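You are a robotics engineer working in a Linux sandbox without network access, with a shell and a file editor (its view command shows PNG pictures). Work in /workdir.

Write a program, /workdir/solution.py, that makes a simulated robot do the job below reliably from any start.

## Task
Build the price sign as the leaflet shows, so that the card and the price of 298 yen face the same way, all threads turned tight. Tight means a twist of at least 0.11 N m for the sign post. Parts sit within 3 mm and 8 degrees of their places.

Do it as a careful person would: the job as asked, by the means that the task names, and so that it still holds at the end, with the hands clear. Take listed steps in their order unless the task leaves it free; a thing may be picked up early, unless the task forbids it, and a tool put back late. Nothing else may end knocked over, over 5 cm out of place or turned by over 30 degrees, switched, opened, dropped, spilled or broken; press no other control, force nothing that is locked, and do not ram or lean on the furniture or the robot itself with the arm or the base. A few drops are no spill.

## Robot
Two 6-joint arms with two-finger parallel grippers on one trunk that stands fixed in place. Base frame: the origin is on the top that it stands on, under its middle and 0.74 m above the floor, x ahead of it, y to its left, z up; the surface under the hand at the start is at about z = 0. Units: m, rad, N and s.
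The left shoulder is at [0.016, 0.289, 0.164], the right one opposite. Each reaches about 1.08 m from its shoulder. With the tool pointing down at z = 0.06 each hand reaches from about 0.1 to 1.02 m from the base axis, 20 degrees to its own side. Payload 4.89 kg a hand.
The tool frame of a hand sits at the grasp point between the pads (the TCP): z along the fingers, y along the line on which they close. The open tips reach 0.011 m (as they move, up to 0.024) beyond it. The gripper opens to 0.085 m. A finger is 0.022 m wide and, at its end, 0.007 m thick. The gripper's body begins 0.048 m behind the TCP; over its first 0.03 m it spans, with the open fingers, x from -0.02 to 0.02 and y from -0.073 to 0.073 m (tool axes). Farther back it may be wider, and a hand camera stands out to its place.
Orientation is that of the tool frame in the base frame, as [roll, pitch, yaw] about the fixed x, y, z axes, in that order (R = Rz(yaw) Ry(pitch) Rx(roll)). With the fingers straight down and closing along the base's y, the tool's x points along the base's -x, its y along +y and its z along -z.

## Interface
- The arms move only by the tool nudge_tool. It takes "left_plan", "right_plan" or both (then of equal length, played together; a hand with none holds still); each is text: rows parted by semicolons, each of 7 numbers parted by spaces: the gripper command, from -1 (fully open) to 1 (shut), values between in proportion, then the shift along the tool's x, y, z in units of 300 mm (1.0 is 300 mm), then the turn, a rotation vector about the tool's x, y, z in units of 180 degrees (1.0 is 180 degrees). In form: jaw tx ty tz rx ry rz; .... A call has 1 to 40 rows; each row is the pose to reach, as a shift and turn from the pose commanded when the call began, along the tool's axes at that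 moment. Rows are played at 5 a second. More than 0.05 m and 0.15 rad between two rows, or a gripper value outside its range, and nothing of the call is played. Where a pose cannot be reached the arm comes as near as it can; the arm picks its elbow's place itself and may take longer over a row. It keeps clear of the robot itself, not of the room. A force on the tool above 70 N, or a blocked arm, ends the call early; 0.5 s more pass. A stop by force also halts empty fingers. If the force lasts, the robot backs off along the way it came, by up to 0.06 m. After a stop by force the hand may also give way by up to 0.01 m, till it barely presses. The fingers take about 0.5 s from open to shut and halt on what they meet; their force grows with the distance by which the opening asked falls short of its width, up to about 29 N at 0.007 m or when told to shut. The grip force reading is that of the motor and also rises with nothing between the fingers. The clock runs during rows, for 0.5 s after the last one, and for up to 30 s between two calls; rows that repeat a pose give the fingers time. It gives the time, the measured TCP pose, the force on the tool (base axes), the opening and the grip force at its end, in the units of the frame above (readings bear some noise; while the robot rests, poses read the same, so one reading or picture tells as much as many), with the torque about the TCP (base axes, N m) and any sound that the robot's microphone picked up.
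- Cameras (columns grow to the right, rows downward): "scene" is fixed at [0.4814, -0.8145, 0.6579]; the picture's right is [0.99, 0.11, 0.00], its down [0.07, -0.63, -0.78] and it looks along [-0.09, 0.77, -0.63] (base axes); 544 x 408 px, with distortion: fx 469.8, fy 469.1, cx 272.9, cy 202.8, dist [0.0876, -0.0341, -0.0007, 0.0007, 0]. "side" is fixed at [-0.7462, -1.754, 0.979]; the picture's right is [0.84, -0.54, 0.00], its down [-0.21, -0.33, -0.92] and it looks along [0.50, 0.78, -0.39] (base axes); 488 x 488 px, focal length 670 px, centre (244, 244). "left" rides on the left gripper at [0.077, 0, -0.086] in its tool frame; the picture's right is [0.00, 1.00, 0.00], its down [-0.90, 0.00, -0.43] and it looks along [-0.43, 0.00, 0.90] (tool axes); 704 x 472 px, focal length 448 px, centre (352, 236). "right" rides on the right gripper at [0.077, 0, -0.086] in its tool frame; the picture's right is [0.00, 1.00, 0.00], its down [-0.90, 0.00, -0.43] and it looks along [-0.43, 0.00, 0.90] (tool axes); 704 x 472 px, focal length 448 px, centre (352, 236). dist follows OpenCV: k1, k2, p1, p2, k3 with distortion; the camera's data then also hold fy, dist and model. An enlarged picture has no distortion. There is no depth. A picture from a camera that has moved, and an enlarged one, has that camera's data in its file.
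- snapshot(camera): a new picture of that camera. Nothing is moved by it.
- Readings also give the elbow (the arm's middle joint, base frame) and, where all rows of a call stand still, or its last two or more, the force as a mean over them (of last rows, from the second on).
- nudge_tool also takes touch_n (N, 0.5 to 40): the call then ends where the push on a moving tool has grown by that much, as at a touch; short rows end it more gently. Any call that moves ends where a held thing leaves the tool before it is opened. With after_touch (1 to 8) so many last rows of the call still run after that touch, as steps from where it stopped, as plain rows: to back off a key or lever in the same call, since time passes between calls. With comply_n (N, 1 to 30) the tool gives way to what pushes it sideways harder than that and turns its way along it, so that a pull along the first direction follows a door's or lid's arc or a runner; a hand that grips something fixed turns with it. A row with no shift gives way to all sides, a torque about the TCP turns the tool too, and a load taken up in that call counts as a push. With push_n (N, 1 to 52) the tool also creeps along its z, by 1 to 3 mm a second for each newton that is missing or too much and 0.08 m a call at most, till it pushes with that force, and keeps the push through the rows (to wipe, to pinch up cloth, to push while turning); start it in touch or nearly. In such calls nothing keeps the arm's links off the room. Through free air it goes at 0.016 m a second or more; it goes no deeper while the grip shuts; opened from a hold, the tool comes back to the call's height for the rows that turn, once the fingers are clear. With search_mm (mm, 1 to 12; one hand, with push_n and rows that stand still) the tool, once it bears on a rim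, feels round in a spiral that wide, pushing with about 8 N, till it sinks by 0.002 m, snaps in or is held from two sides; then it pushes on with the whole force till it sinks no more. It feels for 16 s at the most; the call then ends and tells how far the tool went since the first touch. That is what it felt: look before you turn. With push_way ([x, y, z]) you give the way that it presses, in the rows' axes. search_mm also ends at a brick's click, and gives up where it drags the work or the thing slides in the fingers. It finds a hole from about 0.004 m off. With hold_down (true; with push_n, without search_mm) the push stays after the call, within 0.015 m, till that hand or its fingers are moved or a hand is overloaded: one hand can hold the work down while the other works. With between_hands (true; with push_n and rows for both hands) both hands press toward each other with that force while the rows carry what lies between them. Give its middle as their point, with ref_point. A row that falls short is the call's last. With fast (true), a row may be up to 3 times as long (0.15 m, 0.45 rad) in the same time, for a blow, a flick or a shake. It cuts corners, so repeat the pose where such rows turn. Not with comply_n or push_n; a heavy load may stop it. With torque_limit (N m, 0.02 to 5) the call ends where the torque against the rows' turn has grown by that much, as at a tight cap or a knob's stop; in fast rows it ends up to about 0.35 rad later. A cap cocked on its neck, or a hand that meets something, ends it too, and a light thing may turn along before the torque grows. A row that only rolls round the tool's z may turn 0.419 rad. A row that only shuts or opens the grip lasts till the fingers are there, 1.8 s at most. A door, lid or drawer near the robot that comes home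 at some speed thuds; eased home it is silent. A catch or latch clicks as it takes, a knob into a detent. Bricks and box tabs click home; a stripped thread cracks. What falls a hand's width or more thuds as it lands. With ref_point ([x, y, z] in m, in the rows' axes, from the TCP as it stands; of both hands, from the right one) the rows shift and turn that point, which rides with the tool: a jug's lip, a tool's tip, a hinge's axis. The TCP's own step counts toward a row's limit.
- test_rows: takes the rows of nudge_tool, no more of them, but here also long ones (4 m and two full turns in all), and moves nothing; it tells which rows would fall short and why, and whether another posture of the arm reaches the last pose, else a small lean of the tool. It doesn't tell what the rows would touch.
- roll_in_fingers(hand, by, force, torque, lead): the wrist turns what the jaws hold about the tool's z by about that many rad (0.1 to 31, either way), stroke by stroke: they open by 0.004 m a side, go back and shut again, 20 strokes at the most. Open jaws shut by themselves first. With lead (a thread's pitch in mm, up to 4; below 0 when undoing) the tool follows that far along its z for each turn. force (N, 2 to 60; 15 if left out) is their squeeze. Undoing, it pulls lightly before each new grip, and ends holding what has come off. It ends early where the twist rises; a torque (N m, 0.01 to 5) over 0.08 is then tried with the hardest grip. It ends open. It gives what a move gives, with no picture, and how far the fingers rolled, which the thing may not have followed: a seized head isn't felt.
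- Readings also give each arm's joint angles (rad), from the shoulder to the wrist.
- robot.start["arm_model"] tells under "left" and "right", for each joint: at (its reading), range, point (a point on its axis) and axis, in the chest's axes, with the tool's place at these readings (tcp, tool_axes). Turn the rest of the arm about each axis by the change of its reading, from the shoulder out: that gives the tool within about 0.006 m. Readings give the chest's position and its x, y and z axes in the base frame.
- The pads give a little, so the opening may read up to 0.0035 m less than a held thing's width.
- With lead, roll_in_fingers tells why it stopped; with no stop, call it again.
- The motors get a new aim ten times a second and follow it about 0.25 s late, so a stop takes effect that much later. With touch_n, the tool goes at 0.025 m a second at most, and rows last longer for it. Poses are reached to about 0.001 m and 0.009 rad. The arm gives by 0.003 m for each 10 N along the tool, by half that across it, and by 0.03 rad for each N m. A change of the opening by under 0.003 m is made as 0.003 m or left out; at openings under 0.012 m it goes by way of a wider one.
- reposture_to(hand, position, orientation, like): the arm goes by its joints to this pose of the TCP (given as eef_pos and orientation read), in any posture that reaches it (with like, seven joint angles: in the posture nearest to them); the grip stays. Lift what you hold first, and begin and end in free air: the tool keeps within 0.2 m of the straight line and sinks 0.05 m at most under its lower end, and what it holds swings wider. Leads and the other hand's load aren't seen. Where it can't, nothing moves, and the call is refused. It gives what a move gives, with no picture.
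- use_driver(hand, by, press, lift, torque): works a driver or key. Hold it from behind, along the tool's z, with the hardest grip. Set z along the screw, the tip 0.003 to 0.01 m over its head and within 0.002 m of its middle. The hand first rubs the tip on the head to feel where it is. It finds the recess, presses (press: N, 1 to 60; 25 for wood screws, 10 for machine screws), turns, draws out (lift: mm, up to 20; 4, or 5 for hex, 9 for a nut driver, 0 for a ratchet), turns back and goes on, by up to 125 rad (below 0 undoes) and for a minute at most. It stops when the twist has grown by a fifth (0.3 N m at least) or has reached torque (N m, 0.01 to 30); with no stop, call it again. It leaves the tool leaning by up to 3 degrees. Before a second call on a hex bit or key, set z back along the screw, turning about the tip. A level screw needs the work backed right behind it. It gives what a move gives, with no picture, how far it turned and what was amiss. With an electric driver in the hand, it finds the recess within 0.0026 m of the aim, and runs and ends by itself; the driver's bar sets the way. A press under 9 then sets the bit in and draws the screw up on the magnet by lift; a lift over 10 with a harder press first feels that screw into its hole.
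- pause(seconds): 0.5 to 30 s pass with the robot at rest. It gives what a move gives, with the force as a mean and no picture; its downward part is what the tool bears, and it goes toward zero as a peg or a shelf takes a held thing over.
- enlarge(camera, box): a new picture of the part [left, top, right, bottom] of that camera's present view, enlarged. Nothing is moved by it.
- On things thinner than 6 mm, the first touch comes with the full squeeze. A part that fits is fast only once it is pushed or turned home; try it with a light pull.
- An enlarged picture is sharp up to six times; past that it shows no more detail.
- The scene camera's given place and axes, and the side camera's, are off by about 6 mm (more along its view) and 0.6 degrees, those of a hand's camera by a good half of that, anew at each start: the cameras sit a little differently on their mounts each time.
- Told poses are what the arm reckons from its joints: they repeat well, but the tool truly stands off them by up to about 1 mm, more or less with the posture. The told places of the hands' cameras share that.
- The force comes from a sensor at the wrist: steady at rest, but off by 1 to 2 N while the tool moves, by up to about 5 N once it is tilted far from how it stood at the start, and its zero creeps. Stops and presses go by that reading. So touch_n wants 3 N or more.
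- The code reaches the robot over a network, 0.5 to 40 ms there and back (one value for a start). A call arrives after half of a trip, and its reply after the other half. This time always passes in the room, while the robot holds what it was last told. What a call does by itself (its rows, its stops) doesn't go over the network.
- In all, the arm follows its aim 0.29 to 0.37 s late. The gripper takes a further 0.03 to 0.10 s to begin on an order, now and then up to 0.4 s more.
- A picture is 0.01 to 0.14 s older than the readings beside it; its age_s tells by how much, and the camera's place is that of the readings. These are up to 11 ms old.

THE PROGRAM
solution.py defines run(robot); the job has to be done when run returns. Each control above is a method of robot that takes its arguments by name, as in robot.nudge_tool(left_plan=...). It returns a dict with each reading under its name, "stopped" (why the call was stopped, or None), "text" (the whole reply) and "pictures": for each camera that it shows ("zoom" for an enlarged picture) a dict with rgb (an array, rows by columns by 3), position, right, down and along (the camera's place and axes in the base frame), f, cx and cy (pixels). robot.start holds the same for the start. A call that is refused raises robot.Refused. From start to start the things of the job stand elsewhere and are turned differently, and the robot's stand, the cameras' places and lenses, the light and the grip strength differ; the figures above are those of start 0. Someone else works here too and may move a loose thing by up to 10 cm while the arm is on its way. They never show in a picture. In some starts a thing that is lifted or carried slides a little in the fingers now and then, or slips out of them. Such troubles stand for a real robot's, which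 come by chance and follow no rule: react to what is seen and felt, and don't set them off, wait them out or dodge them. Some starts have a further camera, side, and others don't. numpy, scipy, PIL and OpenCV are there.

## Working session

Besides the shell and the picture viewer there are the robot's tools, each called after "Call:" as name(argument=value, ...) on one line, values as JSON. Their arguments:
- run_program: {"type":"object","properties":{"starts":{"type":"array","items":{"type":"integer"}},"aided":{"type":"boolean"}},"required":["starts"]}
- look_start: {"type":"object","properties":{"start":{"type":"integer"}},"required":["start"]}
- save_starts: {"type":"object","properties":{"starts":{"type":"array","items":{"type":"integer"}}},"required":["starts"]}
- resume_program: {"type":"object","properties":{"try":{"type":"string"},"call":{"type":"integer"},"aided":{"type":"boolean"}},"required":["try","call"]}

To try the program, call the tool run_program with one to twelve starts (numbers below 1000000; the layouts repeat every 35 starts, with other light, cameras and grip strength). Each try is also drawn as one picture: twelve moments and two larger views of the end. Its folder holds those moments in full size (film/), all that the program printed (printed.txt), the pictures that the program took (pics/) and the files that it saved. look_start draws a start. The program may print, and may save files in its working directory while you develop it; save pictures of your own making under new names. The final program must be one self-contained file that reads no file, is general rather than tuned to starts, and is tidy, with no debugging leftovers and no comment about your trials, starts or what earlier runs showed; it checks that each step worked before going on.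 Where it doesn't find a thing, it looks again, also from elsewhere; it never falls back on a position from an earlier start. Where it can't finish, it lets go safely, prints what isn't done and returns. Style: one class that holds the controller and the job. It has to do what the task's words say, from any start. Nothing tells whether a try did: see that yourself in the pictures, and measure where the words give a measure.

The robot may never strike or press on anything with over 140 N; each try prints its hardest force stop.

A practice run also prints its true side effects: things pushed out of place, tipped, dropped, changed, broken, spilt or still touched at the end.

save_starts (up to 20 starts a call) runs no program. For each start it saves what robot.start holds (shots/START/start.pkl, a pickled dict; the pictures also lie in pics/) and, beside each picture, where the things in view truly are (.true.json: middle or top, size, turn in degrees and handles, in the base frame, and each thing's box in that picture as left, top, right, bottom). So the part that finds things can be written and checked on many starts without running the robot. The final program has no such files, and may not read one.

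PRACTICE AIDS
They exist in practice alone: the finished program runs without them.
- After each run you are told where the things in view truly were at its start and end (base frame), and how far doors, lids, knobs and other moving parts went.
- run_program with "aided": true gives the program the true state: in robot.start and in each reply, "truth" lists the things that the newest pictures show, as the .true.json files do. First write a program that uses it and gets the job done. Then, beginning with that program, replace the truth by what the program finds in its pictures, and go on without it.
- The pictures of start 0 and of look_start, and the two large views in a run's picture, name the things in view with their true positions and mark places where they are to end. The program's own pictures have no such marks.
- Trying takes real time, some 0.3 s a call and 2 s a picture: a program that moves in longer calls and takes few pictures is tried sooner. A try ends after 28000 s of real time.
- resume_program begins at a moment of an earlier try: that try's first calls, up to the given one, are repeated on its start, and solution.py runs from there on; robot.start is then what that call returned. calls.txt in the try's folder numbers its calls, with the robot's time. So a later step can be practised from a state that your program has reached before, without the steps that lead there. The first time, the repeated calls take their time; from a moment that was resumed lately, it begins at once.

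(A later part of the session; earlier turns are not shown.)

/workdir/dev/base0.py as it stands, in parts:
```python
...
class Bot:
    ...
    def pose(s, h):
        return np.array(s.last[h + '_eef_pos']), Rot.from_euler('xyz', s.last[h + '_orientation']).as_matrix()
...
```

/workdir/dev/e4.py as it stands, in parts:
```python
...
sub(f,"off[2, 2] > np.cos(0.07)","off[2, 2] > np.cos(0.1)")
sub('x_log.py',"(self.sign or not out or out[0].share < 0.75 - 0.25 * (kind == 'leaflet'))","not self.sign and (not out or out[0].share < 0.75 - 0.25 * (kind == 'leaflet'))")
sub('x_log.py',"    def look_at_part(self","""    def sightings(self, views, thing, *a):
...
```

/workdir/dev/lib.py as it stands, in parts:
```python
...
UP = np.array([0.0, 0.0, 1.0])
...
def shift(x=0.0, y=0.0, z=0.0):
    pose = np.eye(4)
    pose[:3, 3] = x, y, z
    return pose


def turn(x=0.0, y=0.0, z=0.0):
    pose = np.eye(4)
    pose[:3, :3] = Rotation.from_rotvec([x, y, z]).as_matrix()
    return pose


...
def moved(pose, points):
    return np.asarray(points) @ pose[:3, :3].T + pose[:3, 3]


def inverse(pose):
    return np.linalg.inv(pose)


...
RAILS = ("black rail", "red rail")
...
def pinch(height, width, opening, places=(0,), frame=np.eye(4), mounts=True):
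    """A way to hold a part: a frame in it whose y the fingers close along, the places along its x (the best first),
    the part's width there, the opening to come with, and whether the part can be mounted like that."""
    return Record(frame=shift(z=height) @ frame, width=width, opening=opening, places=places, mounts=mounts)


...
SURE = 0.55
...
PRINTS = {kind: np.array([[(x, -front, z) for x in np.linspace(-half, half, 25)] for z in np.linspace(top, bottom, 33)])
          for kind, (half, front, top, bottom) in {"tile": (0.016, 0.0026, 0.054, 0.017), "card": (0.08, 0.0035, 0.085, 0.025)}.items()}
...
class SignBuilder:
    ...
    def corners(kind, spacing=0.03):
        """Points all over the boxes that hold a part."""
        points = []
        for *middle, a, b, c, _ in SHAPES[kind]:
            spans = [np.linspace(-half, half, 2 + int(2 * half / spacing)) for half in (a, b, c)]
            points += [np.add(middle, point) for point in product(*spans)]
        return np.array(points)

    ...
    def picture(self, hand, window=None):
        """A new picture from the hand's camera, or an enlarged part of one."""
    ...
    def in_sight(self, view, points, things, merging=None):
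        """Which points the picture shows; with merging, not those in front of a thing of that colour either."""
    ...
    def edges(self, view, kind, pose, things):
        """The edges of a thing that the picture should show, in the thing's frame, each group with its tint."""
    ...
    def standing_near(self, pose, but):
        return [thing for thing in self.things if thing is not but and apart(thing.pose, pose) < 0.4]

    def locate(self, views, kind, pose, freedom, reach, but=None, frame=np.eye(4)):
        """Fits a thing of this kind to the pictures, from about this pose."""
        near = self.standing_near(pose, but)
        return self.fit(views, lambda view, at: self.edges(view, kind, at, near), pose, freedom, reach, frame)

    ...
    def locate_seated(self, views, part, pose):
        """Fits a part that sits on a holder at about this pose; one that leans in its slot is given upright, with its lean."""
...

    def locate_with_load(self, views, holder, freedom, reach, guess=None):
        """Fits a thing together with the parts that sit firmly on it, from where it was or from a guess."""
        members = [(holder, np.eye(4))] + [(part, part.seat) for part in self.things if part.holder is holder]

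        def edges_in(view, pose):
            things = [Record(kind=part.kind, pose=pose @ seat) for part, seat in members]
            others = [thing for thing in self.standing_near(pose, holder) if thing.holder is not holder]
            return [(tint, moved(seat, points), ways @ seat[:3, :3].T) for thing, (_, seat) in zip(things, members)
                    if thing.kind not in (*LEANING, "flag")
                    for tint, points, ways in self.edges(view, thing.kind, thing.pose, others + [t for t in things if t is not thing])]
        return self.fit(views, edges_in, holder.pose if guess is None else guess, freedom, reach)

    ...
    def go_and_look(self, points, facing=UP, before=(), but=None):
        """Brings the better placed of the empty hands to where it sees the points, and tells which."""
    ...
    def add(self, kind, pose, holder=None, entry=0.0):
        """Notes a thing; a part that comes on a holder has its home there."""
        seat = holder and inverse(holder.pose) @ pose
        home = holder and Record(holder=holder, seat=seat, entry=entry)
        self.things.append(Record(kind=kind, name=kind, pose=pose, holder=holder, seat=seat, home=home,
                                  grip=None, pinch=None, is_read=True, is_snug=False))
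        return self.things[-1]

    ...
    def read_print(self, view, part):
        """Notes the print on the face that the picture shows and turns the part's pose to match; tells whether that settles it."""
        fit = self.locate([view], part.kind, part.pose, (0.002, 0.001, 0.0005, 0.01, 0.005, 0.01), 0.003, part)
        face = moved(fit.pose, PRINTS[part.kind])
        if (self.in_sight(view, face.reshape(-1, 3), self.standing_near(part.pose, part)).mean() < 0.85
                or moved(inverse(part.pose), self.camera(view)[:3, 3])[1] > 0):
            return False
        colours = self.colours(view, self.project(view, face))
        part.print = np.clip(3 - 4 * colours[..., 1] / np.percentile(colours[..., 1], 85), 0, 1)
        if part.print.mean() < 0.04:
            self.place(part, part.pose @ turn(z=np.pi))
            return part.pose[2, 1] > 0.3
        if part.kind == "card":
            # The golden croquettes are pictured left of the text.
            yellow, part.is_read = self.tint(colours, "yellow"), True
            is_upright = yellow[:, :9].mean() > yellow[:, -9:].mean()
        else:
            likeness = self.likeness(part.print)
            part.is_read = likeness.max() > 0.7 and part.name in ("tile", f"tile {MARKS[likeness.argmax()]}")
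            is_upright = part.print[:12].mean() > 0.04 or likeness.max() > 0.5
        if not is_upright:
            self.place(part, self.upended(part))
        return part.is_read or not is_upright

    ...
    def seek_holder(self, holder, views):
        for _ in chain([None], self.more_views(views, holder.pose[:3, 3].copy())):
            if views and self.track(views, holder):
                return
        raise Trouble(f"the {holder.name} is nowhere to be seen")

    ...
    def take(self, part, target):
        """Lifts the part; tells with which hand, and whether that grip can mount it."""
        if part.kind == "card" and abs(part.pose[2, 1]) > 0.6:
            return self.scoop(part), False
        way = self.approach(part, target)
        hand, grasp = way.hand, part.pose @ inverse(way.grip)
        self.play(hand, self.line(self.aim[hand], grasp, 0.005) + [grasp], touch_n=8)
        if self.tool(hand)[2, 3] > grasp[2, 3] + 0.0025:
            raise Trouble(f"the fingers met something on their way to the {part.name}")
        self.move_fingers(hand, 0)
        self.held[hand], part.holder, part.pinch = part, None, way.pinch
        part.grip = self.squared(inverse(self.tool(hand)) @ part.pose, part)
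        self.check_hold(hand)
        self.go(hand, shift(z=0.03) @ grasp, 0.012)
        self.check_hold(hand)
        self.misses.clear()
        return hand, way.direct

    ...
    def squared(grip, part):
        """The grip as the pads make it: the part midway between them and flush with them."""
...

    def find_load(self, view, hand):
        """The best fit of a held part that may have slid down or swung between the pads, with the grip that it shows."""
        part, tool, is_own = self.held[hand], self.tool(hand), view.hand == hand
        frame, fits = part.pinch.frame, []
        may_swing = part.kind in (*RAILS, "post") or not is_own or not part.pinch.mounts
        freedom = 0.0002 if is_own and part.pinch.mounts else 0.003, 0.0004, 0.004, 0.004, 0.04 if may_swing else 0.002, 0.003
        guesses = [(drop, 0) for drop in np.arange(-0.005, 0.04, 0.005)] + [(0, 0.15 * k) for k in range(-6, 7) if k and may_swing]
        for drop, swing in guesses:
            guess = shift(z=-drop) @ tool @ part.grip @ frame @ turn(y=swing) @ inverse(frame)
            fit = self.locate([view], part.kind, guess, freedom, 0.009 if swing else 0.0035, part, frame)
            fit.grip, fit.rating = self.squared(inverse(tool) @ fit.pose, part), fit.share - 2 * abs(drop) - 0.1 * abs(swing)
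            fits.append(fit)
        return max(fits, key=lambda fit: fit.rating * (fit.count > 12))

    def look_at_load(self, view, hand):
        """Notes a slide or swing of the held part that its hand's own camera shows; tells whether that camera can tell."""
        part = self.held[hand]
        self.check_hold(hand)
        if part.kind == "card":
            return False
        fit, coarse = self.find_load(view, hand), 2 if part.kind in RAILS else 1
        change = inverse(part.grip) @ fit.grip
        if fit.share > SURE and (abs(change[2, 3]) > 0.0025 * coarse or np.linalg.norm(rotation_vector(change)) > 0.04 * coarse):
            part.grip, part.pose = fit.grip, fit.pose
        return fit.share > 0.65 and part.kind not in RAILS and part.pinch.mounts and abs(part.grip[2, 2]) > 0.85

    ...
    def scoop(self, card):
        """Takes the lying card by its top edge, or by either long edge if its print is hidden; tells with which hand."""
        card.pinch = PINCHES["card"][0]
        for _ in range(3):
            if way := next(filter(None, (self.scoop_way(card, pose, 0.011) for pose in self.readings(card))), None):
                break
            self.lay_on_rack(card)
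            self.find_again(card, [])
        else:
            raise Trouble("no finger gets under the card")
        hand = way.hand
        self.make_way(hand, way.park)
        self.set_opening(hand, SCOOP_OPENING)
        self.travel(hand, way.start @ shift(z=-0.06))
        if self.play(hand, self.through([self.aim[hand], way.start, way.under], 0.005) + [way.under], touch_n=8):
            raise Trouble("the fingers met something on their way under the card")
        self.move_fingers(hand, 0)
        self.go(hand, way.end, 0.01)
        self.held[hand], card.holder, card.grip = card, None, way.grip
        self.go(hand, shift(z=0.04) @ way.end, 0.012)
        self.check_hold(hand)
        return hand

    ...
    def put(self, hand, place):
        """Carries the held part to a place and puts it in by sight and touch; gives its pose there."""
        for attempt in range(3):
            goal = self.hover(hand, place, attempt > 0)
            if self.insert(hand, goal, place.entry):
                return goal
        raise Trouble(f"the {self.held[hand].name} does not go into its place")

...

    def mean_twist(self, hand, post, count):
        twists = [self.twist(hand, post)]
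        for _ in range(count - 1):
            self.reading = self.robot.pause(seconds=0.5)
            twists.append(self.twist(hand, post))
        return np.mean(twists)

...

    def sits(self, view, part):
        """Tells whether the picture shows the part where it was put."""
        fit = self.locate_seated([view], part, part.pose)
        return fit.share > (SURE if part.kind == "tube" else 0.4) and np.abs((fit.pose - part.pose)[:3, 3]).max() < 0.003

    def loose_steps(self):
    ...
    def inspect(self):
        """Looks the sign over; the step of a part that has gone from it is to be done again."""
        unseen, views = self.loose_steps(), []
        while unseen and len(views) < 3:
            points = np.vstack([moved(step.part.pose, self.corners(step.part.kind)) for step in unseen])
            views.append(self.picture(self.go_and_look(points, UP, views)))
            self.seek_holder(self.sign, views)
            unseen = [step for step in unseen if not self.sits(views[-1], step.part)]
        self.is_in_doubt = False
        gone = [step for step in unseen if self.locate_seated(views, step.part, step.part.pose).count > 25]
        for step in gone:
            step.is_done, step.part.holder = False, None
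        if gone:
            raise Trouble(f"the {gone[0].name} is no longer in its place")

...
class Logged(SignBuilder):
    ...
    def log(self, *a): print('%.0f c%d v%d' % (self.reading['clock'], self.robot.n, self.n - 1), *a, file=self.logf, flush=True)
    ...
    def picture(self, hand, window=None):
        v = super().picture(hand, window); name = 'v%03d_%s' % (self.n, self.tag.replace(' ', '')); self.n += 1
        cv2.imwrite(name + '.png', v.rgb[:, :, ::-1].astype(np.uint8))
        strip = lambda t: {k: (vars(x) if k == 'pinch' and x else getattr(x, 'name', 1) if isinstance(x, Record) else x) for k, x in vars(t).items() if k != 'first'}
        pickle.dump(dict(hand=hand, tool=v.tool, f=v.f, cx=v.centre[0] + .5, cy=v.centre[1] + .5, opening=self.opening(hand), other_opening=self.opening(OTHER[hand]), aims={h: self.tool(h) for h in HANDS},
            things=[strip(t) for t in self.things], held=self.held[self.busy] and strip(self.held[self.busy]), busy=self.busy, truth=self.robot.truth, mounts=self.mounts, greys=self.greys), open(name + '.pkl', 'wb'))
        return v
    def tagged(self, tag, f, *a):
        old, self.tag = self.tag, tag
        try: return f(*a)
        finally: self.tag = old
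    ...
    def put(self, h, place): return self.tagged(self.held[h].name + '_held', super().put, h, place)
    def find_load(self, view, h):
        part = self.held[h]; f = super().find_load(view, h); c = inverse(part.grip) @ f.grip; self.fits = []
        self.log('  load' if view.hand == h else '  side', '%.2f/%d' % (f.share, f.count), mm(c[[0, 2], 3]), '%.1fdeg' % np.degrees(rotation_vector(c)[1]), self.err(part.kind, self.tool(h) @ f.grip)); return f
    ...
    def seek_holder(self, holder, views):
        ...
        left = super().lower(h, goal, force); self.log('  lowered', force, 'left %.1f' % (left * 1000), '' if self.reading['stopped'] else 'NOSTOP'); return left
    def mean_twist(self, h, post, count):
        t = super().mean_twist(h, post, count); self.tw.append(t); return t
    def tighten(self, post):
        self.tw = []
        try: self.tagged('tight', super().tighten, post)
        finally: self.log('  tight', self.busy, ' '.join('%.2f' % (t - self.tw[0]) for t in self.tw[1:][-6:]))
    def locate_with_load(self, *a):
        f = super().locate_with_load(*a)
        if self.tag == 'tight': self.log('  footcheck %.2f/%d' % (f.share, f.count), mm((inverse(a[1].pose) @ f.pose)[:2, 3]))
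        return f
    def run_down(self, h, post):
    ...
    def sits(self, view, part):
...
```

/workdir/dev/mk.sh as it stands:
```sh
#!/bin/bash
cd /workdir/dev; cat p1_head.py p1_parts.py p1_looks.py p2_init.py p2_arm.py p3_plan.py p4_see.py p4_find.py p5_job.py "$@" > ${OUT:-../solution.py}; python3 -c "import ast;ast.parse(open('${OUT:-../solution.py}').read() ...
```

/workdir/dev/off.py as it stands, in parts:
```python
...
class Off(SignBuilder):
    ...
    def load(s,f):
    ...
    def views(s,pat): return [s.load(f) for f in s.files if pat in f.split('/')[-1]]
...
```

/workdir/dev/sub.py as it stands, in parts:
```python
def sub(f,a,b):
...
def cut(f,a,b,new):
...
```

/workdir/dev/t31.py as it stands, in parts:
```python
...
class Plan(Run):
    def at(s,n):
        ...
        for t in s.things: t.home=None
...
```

View /workdir/dev/m1.png

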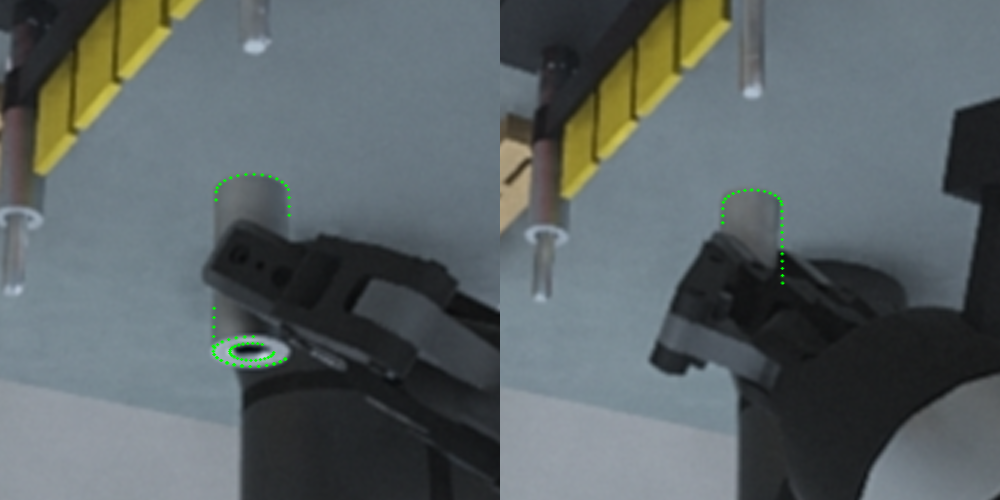

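```bash
cd /workdir/dev; cp lib.py lib_old.py; cat > e3.py <<'EOF'
from sub import *
cut('p5_job.py','    def find_load(self','    def look_at_load','''    def find_load(self, view, hand):
        """The best fit of a held part that may have slid down or swung between the pads, with the grip that it shows;
        its share is 0 if the picture cannot tell."""
        part, tool, is_own = self.held[hand], self.tool(hand), view.hand == hand
        frame, fits = part.pinch.frame, []
        may_swing = part.kind in (*RAILS, "post") or not is_own or not part.pinch.mounts
        freedom = 0.0002 if is_own and part.pinch.mounts else 0.003, 0.0004, 0.004, 0.004, 0.04 if may_swing else 0.002, 0.003
        guesses = [(part.grip, 0.005 * k, 0) for k in (0, -1, *range(1, 8))] + [(part.first_grip, 0, 0)]
        guesses += [(part.grip, 0, 0.15 * k) for k in range(-6, 7) if k and may_swing]
        for grip, drop, swing in guesses:
            guess = shift(z=-drop) @ tool @ grip @ frame @ turn(y=swing) @ inverse(frame)
            fit = self.locate([view], part.kind, guess, freedom, 0.009 if swing else 0.0035, part, frame)
            fit.grip, fit.rating = self.squared(inverse(tool) @ fit.pose, part), fit.share - 2 * abs(drop) - 0.1 * abs(swing)
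            fits.append(fit)
        most = max(1, *(fit.count for fit in fits))
        best = max(fits, key=lambda fit: (fit.rating + 0.2 * fit.count / most) * (fit.count > 12))
        best.share *= fits[0].count > 12
        return best

''')
sub('p5_job.py',"        part.grip = self.squared(inverse(self.tool(hand)) @ part.pose, part)","        part.grip = part.first_grip = self.squared(inverse(self.tool(hand)) @ part.pose, part)")
sub('p5_job.py',"        self.held[hand], card.holder, card.grip = card, None, way.grip\n","        self.held[hand], card.holder = card, None\n        card.grip = card.first_grip = way.grip\n")
sub('p4_find.py',"grip=None, pinch=None, is_read=True","grip=None, first_grip=None, pinch=None, is_read=True")
sub('p5_job.py','''    def sits(self, view, part):
        """Tells whether the picture shows the part where it was put."""
        fit = self.locate_seated([view], part, part.pose)
        return fit.share > (SURE if part.kind == "tube" else 0.4) and np.abs((fit.pose - part.pose)[:3, 3]).max() < 0.003
''','''    def sits(self, view, part, least=0):
        """Tells whether the picture shows the part where it was put, by at least so many points on its edges."""
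        fit = self.locate_seated([view], part, part.pose)
        return (fit.share > (SURE if part.kind == "tube" else 0.4) and fit.count >= least
                and np.abs((fit.pose - part.pose)[:3, 3]).max() < 0.003)
''')
sub('p5_job.py','''        """Looks the sign over; the step''','''        """Looks the sign over from its front or back; the step''')
sub('p5_job.py','''            points = np.vstack([moved(step.part.pose, self.corners(step.part.kind)) for step in unseen])
            views.append(self.picture(self.go_and_look(points, UP, views)))
            self.seek_holder(self.sign, views)
            unseen = [step for step in unseen if not self.sits(views[-1], step.part)]
''','''            facing = self.sign.pose[:3, 1] * (1 if len(views) == 1 else -1)
            points = np.vstack([moved(step.part.pose, self.corners(step.part.kind)) for step in unseen]) + 0.026 * facing
            views.append(self.picture(self.go_and_look(points, facing, views)))
            self.seek_holder(self.sign, views)
            unseen = [step for step in unseen if not self.sits(views[-1], step.part, 20)]
''')
sub('p4_find.py','''        fit = self.locate([view], part.kind, part.pose, (0.002, 0.001, 0.0005, 0.01, 0.005, 0.01), 0.003, part)
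        face = moved(fit.pose, PRINTS[part.kind])
        if (self.in_sight(view, face.reshape(-1, 3), self.standing_near(part.pose, part)).mean() < 0.85
''','''        fit = max((self.locate([view], part.kind, part.pose, (0.002, 0.001, 0.0005, 0.01, 0.005, 0.01), reach, part)
                   for reach in (0.003, 0.008)), key=lambda fit: fit.share)
        face = moved(fit.pose, PRINTS[part.kind])
        if (fit.share < 0.3 or self.in_sight(view, face.reshape(-1, 3), self.standing_near(part.pose, part)).mean() < 0.85
''')
sub('x_log.py','''    def sits(self, view, part):
        ok = super().sits(view, part);''','''    def sits(self, view, part, *a):
        ok = super().sits(view, part, *a);''')
cut('x_log.py','    def mean_twist(self','    def locate_with_load','''    def mean_twist(self, h, post, count):
        t = super().mean_twist(h, post, count)
        if count > 2: self.tw.append([t])
        else: self.tw[-1].append(t)
        return t
    def tighten(self, post):
        self.tw = []
        try: self.tagged('tight', super().tighten, post)
        finally: self.log('  tight', self.busy, ' | '.join('z%.2f n%d ' % (tw[0], len(tw) - 1) + ' '.join('%.0f' % (100 * (t - tw[0])) for t in tw[1:][-8:]) for tw in self.tw))
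''')
EOF
python3 e3.py; OUT=lib.py ./mk.sh x_log.py; python3 t58.py | sed -n 2,3p; cat > t61.py <<'EOF'
from t31 import *
import lib_old
old=lib_old.SignBuilder.find_load; out=[]
runs=sorted(glob.glob('/workdir/runs/02[789]_*')+glob.glob('/workdir/runs/04[14]*'))[int(sys.argv[1])::2]; t0=time.time()
for run in runs[::-1]:
    if time.time()-t0>500: break
    r=Plan(run)
    for n in [int(f.split('/v')[-1][:3]) for f in r.files if '_held' in f or '_side' in f]:
        v=r.at(n); p=r.part; h=v.p['busy']
        if not p or p.kind=='card' and v.hand==h or p.kind in RAILS and n%3: continue
        p.first_grip=p.grip; tool=r.tool(h); c=[0,0,r.corners(p.kind)[:,2].max()/2]
        tr=[t for t in v.truth if t.kind==p.kind]
        if not tr: continue
        err=lambda pose:min(np.linalg.norm(t.centre-moved(pose,c)) for t in tr)*1e3
        e0=err(tool@p.grip)
        if e0>60 or e0<2.5 and n%2 and v.hand==h and p.pinch.mounts and abs(p.grip[2,2])>0.95: continue
        res=[]
        for f in (old(r,v,h),r.find_load(v,h)): res+=[f.share,err(f.pose) if f.share>0.55 else e0]
        out.append((run[-12:],n,p.kind,v.hand==h,e0,*res))
pickle.dump(out,open('r%s.pk'%sys.argv[1],'wb'))
EOF
(timeout 570 python3 t61.py 0 > o0.txt 2>&1 &) ; timeout 570 python3 t61.py 1 > o1.txt 2>&1; sleep 25; cat o0.txt o1.txt | tail -5; python3 - <<'EOF'
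import pickle
o=pickle.load(open('r0.pk','rb'))+pickle.load(open('r1.pk','rb')); print(len(o),'slid',sum(x[4]>3.5 for x in o),'bad old',sum(x[6]>3.5 for x in o),'bad new',sum(x[8]>3.5 for x in o))
for x in o:
    if abs(x[6]-x[8])>2 or (x[5]>0.65)!=(x[7]>0.65): print(*x[:4],'e0 %.1f old %.2f %.1f new %.2f %.1f'%x[4:])
EOF
```

```text
16 fit 0.14/43 True True 1.0 [-0.19 -0.07 -0.15 -0.15  0.94] 0.114 0.27
16 fit 1.00/43 True True 1.0 [ 0.07  0.89  0.47  0.38 -0.1 ] 0.357 0.418
607 slid 97 bad old 78 bad new 82
041_start351 80 tile True e0 19.2 old 0.72 26.2 new 0.71 12.8
041_start351 92 tile True e0 6.7 old 1.00 3.8 new 0.93 8.8
029_start157 121 tile True e0 2.4 old 0.99 0.4 new 1.00 8.8
028_start129 144 tile True e0 0.6 old 0.97 0.8 new 1.00 10.7
028_start124 70 tile True e0 4.1 old 0.98 0.8 new 1.00 4.2
028_start112 120 tile True e0 2.9 old 0.99 1.1 new 1.00 8.6
044_start356 96 tube False e0 0.7 old 0.71 3.1 new 0.67 0.4
044_start356 98 tube False e0 4.5 old 0.61 25.3 new 0.00 4.5
044_start356 101 tube False e0 3.6 old 0.75 25.6 new 0.00 3.6
029_start160 120 cap False e0 0.8 old 0.66 1.8 new 0.64 2.0
029_start146 126 cap False e0 0.5 old 1.00 1.7 new 0.00 0.5
028_start136 135 tile True e0 0.9 old 1.00 1.1 new 1.00 10.5
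028_start136 140 tile True e0 7.2 old 0.86 5.5 new 0.83 8.8
028_start122 204 tile True e0 1.5 old 0.99 1.6 new 1.00 7.1
028_start114 117 tile True e0 0.4 old 0.97 3.9 new 0.95 1.8
028_start108 66 tile True e0 0.5 old 1.00 7.1 new 1.00 10.8
/027_start30 71 tube False e0 0.6 old 0.86 19.6 new 0.81 0.5
/027_start10 95 cap False e0 3.4 old 0.65 2.3 new 0.63 2.7
/027_start10 104 cap False e0 1.6 old 1.00 0.6 new 0.00 1.6
```

```bash
cd /workdir/dev; ls; wc -l p*.py; grep -n "def find_load" -A70 p4_*.py
```

```text
a.txt
b.txt
ba.pkl
ba.py
bak
base0.py
before.txt
chk_rows.py
d1.txt
d2.txt
dry.py
dry_0.txt
dry_12.txt
dry_24.txt
dryb_1.txt
dryb_17.txt
dryc_16.txt
dryc_29.txt
dryd_0.txt
dryd_29.txt
e1.py
e2.py
e3.py
e4.py
e5.py
exp1.py
exp2.py
exp3.py
exp_base.py
fing.py
foot.pkl
foot2.pkl
kin.py
leaf.png
lg.sh
lg2.sh
lg3.sh
lib.py
lib_old.py
m1.png
m2.png
mk.sh
mkstate.py
mont.py
o0.txt
o1.txt
off.py
p1_head.py
p1_looks.py
p1_parts.py
p2_arm.py
p2_init.py
p3_plan.py
p4_find.py
p4_see.py
p5_job.py
p6_run.py
r0.pk
r1.pk
scenes0.png
scenes1.png
scenes2.png
sub.py
t0.py
t1.py
t10.py
t11.py
t11s.py
t12.py
t13.py
t14.py
t14s.py
t15.py
t16.py
t17.py
t18.py
t19.py
t2.py
t20.py
t21.py
t22.py
t23.py
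t24.py
t25.py
t26.py
t27.py
t28.py
t29.py
t3.py
t30.py
t31.py
t32.py
t33.py
t34.py
t4.py
t40.py
t41.py
t42.py
t43.py
t44.py
t45.py
t46.py
t47.py
t48.py
t49.py
t5.py
t50.py
t51.py
t52.py
t53.py
t54.py
t55.py
t56.py
t57.py
t58.py
t59.py
t6.py
t60.py
t61.py
t7.py
t8.py
t9.py
tidy.py
truth.py
x_blob.py
x_card.py
x_carry.py
x_diag.py
x_drop.py
x_exp.py
x_log.py
x_lose.py
x_rail.py
x_rails.py
x_state.py
x_truth.py
   109 p1_head.py
   135 p1_looks.py
    75 p1_parts.py
   182 p2_arm.py
    16 p2_init.py
   314 p3_plan.py
   330 p4_find.py
   245 p4_see.py
   621 p5_job.py
     3 p6_run.py
  2030 total
```

```bash
cd /workdir/dev; cat t61.py; cat mk.sh; cat x_log.py; cat x_lose.py
```

```text
from t31 import *
import lib_old
old=lib_old.SignBuilder.find_load; out=[]
runs=sorted(glob.glob('/workdir/runs/02[789]_*')+glob.glob('/workdir/runs/04[14]*'))[int(sys.argv[1])::2]; t0=time.time()
for run in runs[::-1]:
    if time.time()-t0>500: break
    r=Plan(run)
    for n in [int(f.split('/v')[-1][:3]) for f in r.files if '_held' in f or '_side' in f]:
        v=r.at(n); p=r.part; h=v.p['busy']
        if not p or p.kind=='card' and v.hand==h or p.kind in RAILS and n%3: continue
        p.first_grip=p.grip; tool=r.tool(h); c=[0,0,r.corners(p.kind)[:,2].max()/2]
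        tr=[t for t in v.truth if t.kind==p.kind]
        if not tr: continue
        err=lambda pose:min(np.linalg.norm(t.centre-moved(pose,c)) for t in tr)*1e3
        e0=err(tool@p.grip)
        if e0>60 or e0<2.5 and n%2 and v.hand==h and p.pinch.mounts and abs(p.grip[2,2])>0.95: continue
        res=[]
        for f in (old(r,v,h),r.find_load(v,h)): res+=[f.share,err(f.pose) if f.share>0.55 else e0]
        out.append((run[-12:],n,p.kind,v.hand==h,e0,*res))
pickle.dump(out,open('r%s.pk'%sys.argv[1],'wb'))
#!/bin/bash
cd /workdir/dev; cat p1_head.py p1_parts.py p1_looks.py p2_init.py p2_arm.py p3_plan.py p4_see.py p4_find.py p5_job.py "$@" > ${OUT:-../solution.py}; python3 -c "import ast;ast.parse(open('${OUT:-../solution.py}').read())"
import pickle, traceback, time
NAMES = {'sign foot': 'foot', 'sign post': 'post', 'black price rail': 'black rail', 'red card rail': 'red rail', 'two tile': 'tile 2', 'nine tile': 'tile 9', 'eight tile': 'tile 8', 'five tile': 'tile 5',
         'yen tile': 'tile yen', 'spacer tube': 'tube', 'red end cap': 'cap', 'croquette card': 'card', 'orange offer flag': 'flag', 'peg block': 'peg block', 'tile rack': 'tile rack', 'card rack': 'card rack', 'price sign leaflet': 'leaflet'}
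def true_thing(t):
    name = NAMES.get(t['name'])
    if name is None: return None
    pose = flat(*t['centre'][:2], t['foot_top_z'][0], np.radians(t['yaw']))
    if name == 'leaflet': pose = pose @ shift(y=-0.0965)
    return Record(name=name, kind='tile' if name.startswith('tile ') and name != 'tile rack' else name, pose=pose, seat=None, holder=None, grip=None, tilt=t['tilt'], centre=np.array(t['centre']))
def mm(v): return '[' + ' '.join('%.1f' % (a * 1000) for a in np.ravel(v)) + ']'
class Spy:
    def __init__(s, robot): s.r = robot; s.start = robot.start; s.truth = []; s.n = 0; s.Refused = robot.Refused
    def __getattr__(s, name):
        def call(**k):
            out = getattr(s.r, name)(**k); s.n += 1
            if name in ('snapshot', 'enlarge'): s.truth = out.get('truth') or []
            s.last = out
            return out
        return call
class Logged(SignBuilder):
    def __init__(self, robot):
        super().__init__(Spy(robot)); self.n = 0; self.logf = open('log.txt', 'w'); self.tag = 'survey'
    def log(self, *a): print('%.0f c%d v%d' % (self.reading['clock'], self.robot.n, self.n - 1), *a, file=self.logf, flush=True)
    def true(self, kind, pose): return min([t for t in map(true_thing, self.robot.truth) if t and t.kind == kind], key=lambda t: np.linalg.norm((t.pose - pose)[:3, 3]), default=None)
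    def err(self, kind, pose):
        t = self.true(kind, pose)
        return '' if t is None else 'true-est %s tilt %s' % (mm(pose[:3, :3].T @ (t.centre - moved(pose, [0, 0, self.corners(kind)[:, 2].max() / 2]))), t.tilt)
    def picture(self, hand, window=None):
        v = super().picture(hand, window); name = 'v%03d_%s' % (self.n, self.tag.replace(' ', '')); self.n += 1
        cv2.imwrite(name + '.png', v.rgb[:, :, ::-1].astype(np.uint8))
        strip = lambda t: {k: (vars(x) if k == 'pinch' and x else getattr(x, 'name', 1) if isinstance(x, Record) else x) for k, x in vars(t).items() if k != 'first'}
        pickle.dump(dict(hand=hand, tool=v.tool, f=v.f, cx=v.centre[0] + .5, cy=v.centre[1] + .5, opening=self.opening(hand), other_opening=self.opening(OTHER[hand]), aims={h: self.tool(h) for h in HANDS},
            things=[strip(t) for t in self.things], held=self.held[self.busy] and strip(self.held[self.busy]), busy=self.busy, truth=self.robot.truth, mounts=self.mounts, greys=self.greys), open(name + '.pkl', 'wb'))
        return v
    def tagged(self, tag, f, *a):
        old, self.tag = self.tag, tag
        try: return f(*a)
        finally: self.tag = old
    def fit(self, *a, **k):
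        self.last = super().fit(*a, **k); self.fits.append(self.last); return self.last
    fits = []
    def shares(self):
        s = ' '.join('%.2f/%d' % (f.share, f.count) for f in self.fits[-3:]); self.fits = []; return s
    def search(self, views, kind, *a):
        out = super().search(views, kind, *a); self.shares()
        not self.sign and (not out or out[0].share < 0.75 - 0.25 * (kind == 'leaflet')) and self.log('  search', kind, len(views), [('%.2f/%.2f' % (f.score, f.share), f.pose[:2, 3].round(3).tolist()) for f in out[:2]]); return out
    def read(self, parts):
        self.tagged('read', super().read, parts); self.log('read', self.shares(), [round(float(p.print.mean()), 2) if hasattr(p, 'print') else 'up %.2f' % p.pose[2, 2] for p in parts])
    def seek(self, thing, places=()):
        self.log('SEEK', thing.name); was = thing.pose
        self.tagged(thing.name + '_seek', super().seek, thing, places); self.shares()
        self.log('SOUGHT', thing.name, was[:3, 3].round(3), '->', thing.pose[:3, 3].round(3), 'up %.2f' % thing.pose[2, 2], 'on', thing.holder and thing.holder.name, self.err(thing.kind, thing.pose))
    def sightings(self, views, thing, *a):
        t = time.process_time(); out = list(super().sightings(views, thing, *a)); self.fits = []
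        self.log('  sight', len(views), '%.0fs' % (time.process_time() - t), [('%.2f/%d' % (f.rating, f.count), f.pose[:3, 3].round(3).tolist(), round(f.pose[2, 2], 2)) for f in sorted(out, key=lambda f: -f.rating * (f.count > 25))[:1]]); return out
    def straighten(self, h, tool):
        self.tagged('straight', super().straighten, h, tool); self.log('  STRAIGHT', self.shares(), self.err('card', self.the('card').pose))
    def look_at_part(self, h, part):
        was = part.pose; self.fits = []; ok = self.tagged(part.name + '_look', super().look_at_part, h, part)
        self.log('  look', 'ok' if ok else 'NOTSEEN', self.shares(), mm((inverse(was) @ part.pose)[:2, 3]), self.err(part.kind, part.pose)); return ok
    def take(self, part, target): return self.tagged(part.name + '_first', super().take, part, target)
    def put(self, h, place): return self.tagged(self.held[h].name + '_held', super().put, h, place)
    def find_load(self, view, h):
        part = self.held[h]; f = super().find_load(view, h); c = inverse(part.grip) @ f.grip; self.fits = []
        self.log('  load' if view.hand == h else '  side', '%.2f/%d' % (f.share, f.count), mm(c[[0, 2], 3]), '%.1fdeg' % np.degrees(rotation_vector(c)[1]), self.err(part.kind, self.tool(h) @ f.grip)); return f
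    def second_look(self, h, place, final):
        n = self.n; self.tagged(self.held[h].name + '_side', super().second_look, h, place, final)
        if n == self.n: self.log('  NO SIDE VIEW')
    def feel_in(self, h):
        t = self.tool(h); super().feel_in(h); self.log('  FELT', mm((self.tool(h) - t)[:3, 3]), str(self.reading['stopped'])[29:90])
    def insert(self, h, goal, entry):
        ok = super().insert(h, goal, entry)
        if not ok: self.log('  INSERT FAILED')
        return ok
    def confirm(self, views, holder):
        was = holder.pose; ok = super().confirm(views, holder); f = self.last; self.fits = []
        self.log('  confirm', holder.name, 'ok' if ok else 'NO', '%.2f/%d w%.2f' % (f.share, f.count, f.worst), 'doubt', mm(f.doubt[:2]), mm((inverse(was) @ f.pose)[:2, 3]), self.err(holder.kind, f.pose)); return ok
    def seek_holder(self, holder, views):
        self.log('SEEKHOLDER', holder.name); self.tagged('holder', super().seek_holder, holder, views)
    def choose_grasp(self, part, goal, stops, tries, least):
        way = super().choose_grasp(part, goal, stops, tries, least)
        way and tries > 3 and self.log('grasp', part.name, way.hand, 'tilt %.0f' % np.degrees(np.arccos(-way.grip[2, 2].clip(-1, 1))), 'w%.0f lean %.0f' % (way.pinch.width * 1000, np.degrees(np.arccos(-way.tool[2, 2].clip(-1, 1)))), 'gap %.3f' % way.gap, 'direct' if way.direct else 'ASIDE'); return way
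    def play(self, hand, poses, **options):
        stopped = super().play(hand, poses, **options)
        if stopped and 'as much as was asked' not in stopped and 'search_mm' not in options: self.log('  STOP', stopped[:110])
        sound = {k: v for k, v in self.reading.items() if 'sound' in k or 'heard' in k or 'mic' in k}
        if sound: self.log('  SOUND', sound)
        return stopped
    def lower(self, h, goal, force):
        left = super().lower(h, goal, force); self.log('  lowered', force, 'left %.1f' % (left * 1000), '' if self.reading['stopped'] else 'NOSTOP'); return left
    def mean_twist(self, h, post, count):
        t = super().mean_twist(h, post, count)
        if count > 2: self.tw.append([t])
        else: self.tw[-1].append(t)
        return t
    def tighten(self, post):
        self.tw = []
        try: self.tagged('tight', super().tighten, post)
        finally: self.log('  tight', self.busy, ' | '.join('z%.2f n%d ' % (tw[0], len(tw) - 1) + ' '.join('%.0f' % (100 * (t - tw[0])) for t in tw[1:][-8:]) for tw in self.tw))
    def locate_with_load(self, *a):
        f = super().locate_with_load(*a)
        if self.tag == 'tight': self.log('  footcheck %.2f/%d' % (f.share, f.count), mm((inverse(a[1].pose) @ f.pose)[:2, 3]))
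        return f
    def run_down(self, h, post):
        z = self.tool(h)[2, 3]; super().run_down(h, post); self.log('  rundown', mm(self.tool(h)[2, 3] - z), self.reading['stopped'][:60])
    def sits(self, view, part, *a):
        ok = super().sits(view, part, *a); f = self.locate_seated([view], part, part.pose); self.fits = []
        self.log('  SEAT' if self.tag != 'inspect' else '  INSP', part.name, 'ok' if ok else 'NO', '%.2f/%d' % (f.share, f.count), mm((inverse(part.pose) @ f.pose)[:3, 3]), self.err(part.kind, part.pose)); return ok
    def inspect(self): self.log('INSPECT', len(self.loose_steps())); self.tagged('inspect', super().inspect)
    def follow(self, h, poses):
        try: super().follow(h, poses)
        except Trouble as t:
            self.log('  FOLLOW', mm(poses[-1][:3, 3]), 'z', poses[-1][:3, 2].round(2), 'at', mm(self.tool(h)[:3, 3]), [f.name for f in traceback.extract_stack()[-6:-1] if f.name != 'tagged'], 'TEXT', self.reading['text'][:400].replace('\n', ' '))
            pickle.dump(dict(poses=poses, hand=h, reading={k: v for k, v in self.reading.items() if k not in ('pictures', 'truth')}), open('follow%03d.pk' % self.robot.n, 'wb')); raise
    def only(self, step):
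        step.holder = self.sign
        while not step.is_done: self.attempt(step)
    def put_down(self, h): self.log('  PUTDOWN'); super().put_down(h)
def run(robot):
    b = Logged(robot); show = print
    globals()['print'] = lambda *a, **k: show(*a, **k) if k else b.log('TROUBLE' if 'is built' not in a[0] else 'BUILT', *a)
    try: b.build(); b.log('DONE cpu %.0f' % time.process_time())
    except Exception:
        b.log('FAIL', traceback.format_exc().splitlines()[-1], [l.split(', in ')[-1] + l.split('line')[1].split(',')[0] for l in traceback.format_exc().splitlines() if ', in ' in l])
        robot.pause(seconds=1); b.tag = 'fail'; b.picture(b.busy)
class Loser(Logged):
    def survey(self):
        super().survey(); self.rng = np.random.default_rng(int(self.things[1].pose[0, 3] * 1e6)); self.tip = self.fail = True
        self.lose = {8: int(self.rng.choice([3, 5, 7, 8])), 12: int(self.rng.choice([10, 11]))}
    def take(self, part, target):
        if part.kind == 'post' and self.tip:
            self.tip = False; hold = PINCHES['post'][0]; frame = hold.frame; hold.frame = shift(z=0.148)
            try: return super().take(part, target)
            finally: part.pinch = Record(**vars(hold)); hold.frame = frame
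        return super().take(part, target)
    def run_down(self, hand, post):
        if self.fail and self.steps[0].is_done:
            self.fail = False; self.move_fingers(hand, 0.02); raise Trouble('FORCED no run-down')
        super().run_down(hand, post)
    def mount(self, step):
        super().mount(step); index = self.steps.index(step)
        if index in self.lose:
            victim = self.steps[self.lose.pop(index)]; part = victim.part; state = dict(vars(part)); self.log('REMOVING', part.name)
            hand, _ = self.take(part, victim); self.go(hand, shift(z=victim.entry) @ self.aim[hand], 0.01)
            spot = next(p for p in self.free_spots(hand, part, [np.eye(4)]) if self.way_within_reach(hand, shift(z=0.05) @ p.seat @ inverse(part.grip)))
            self.travel(hand, shift(z=0.05) @ spot.seat @ inverse(part.grip)); self.let_go(hand, spot.seat)
            vars(part).update(state); part.pose = self.sign.pose @ part.seat; self.park(hand)
Logged = Loser
```

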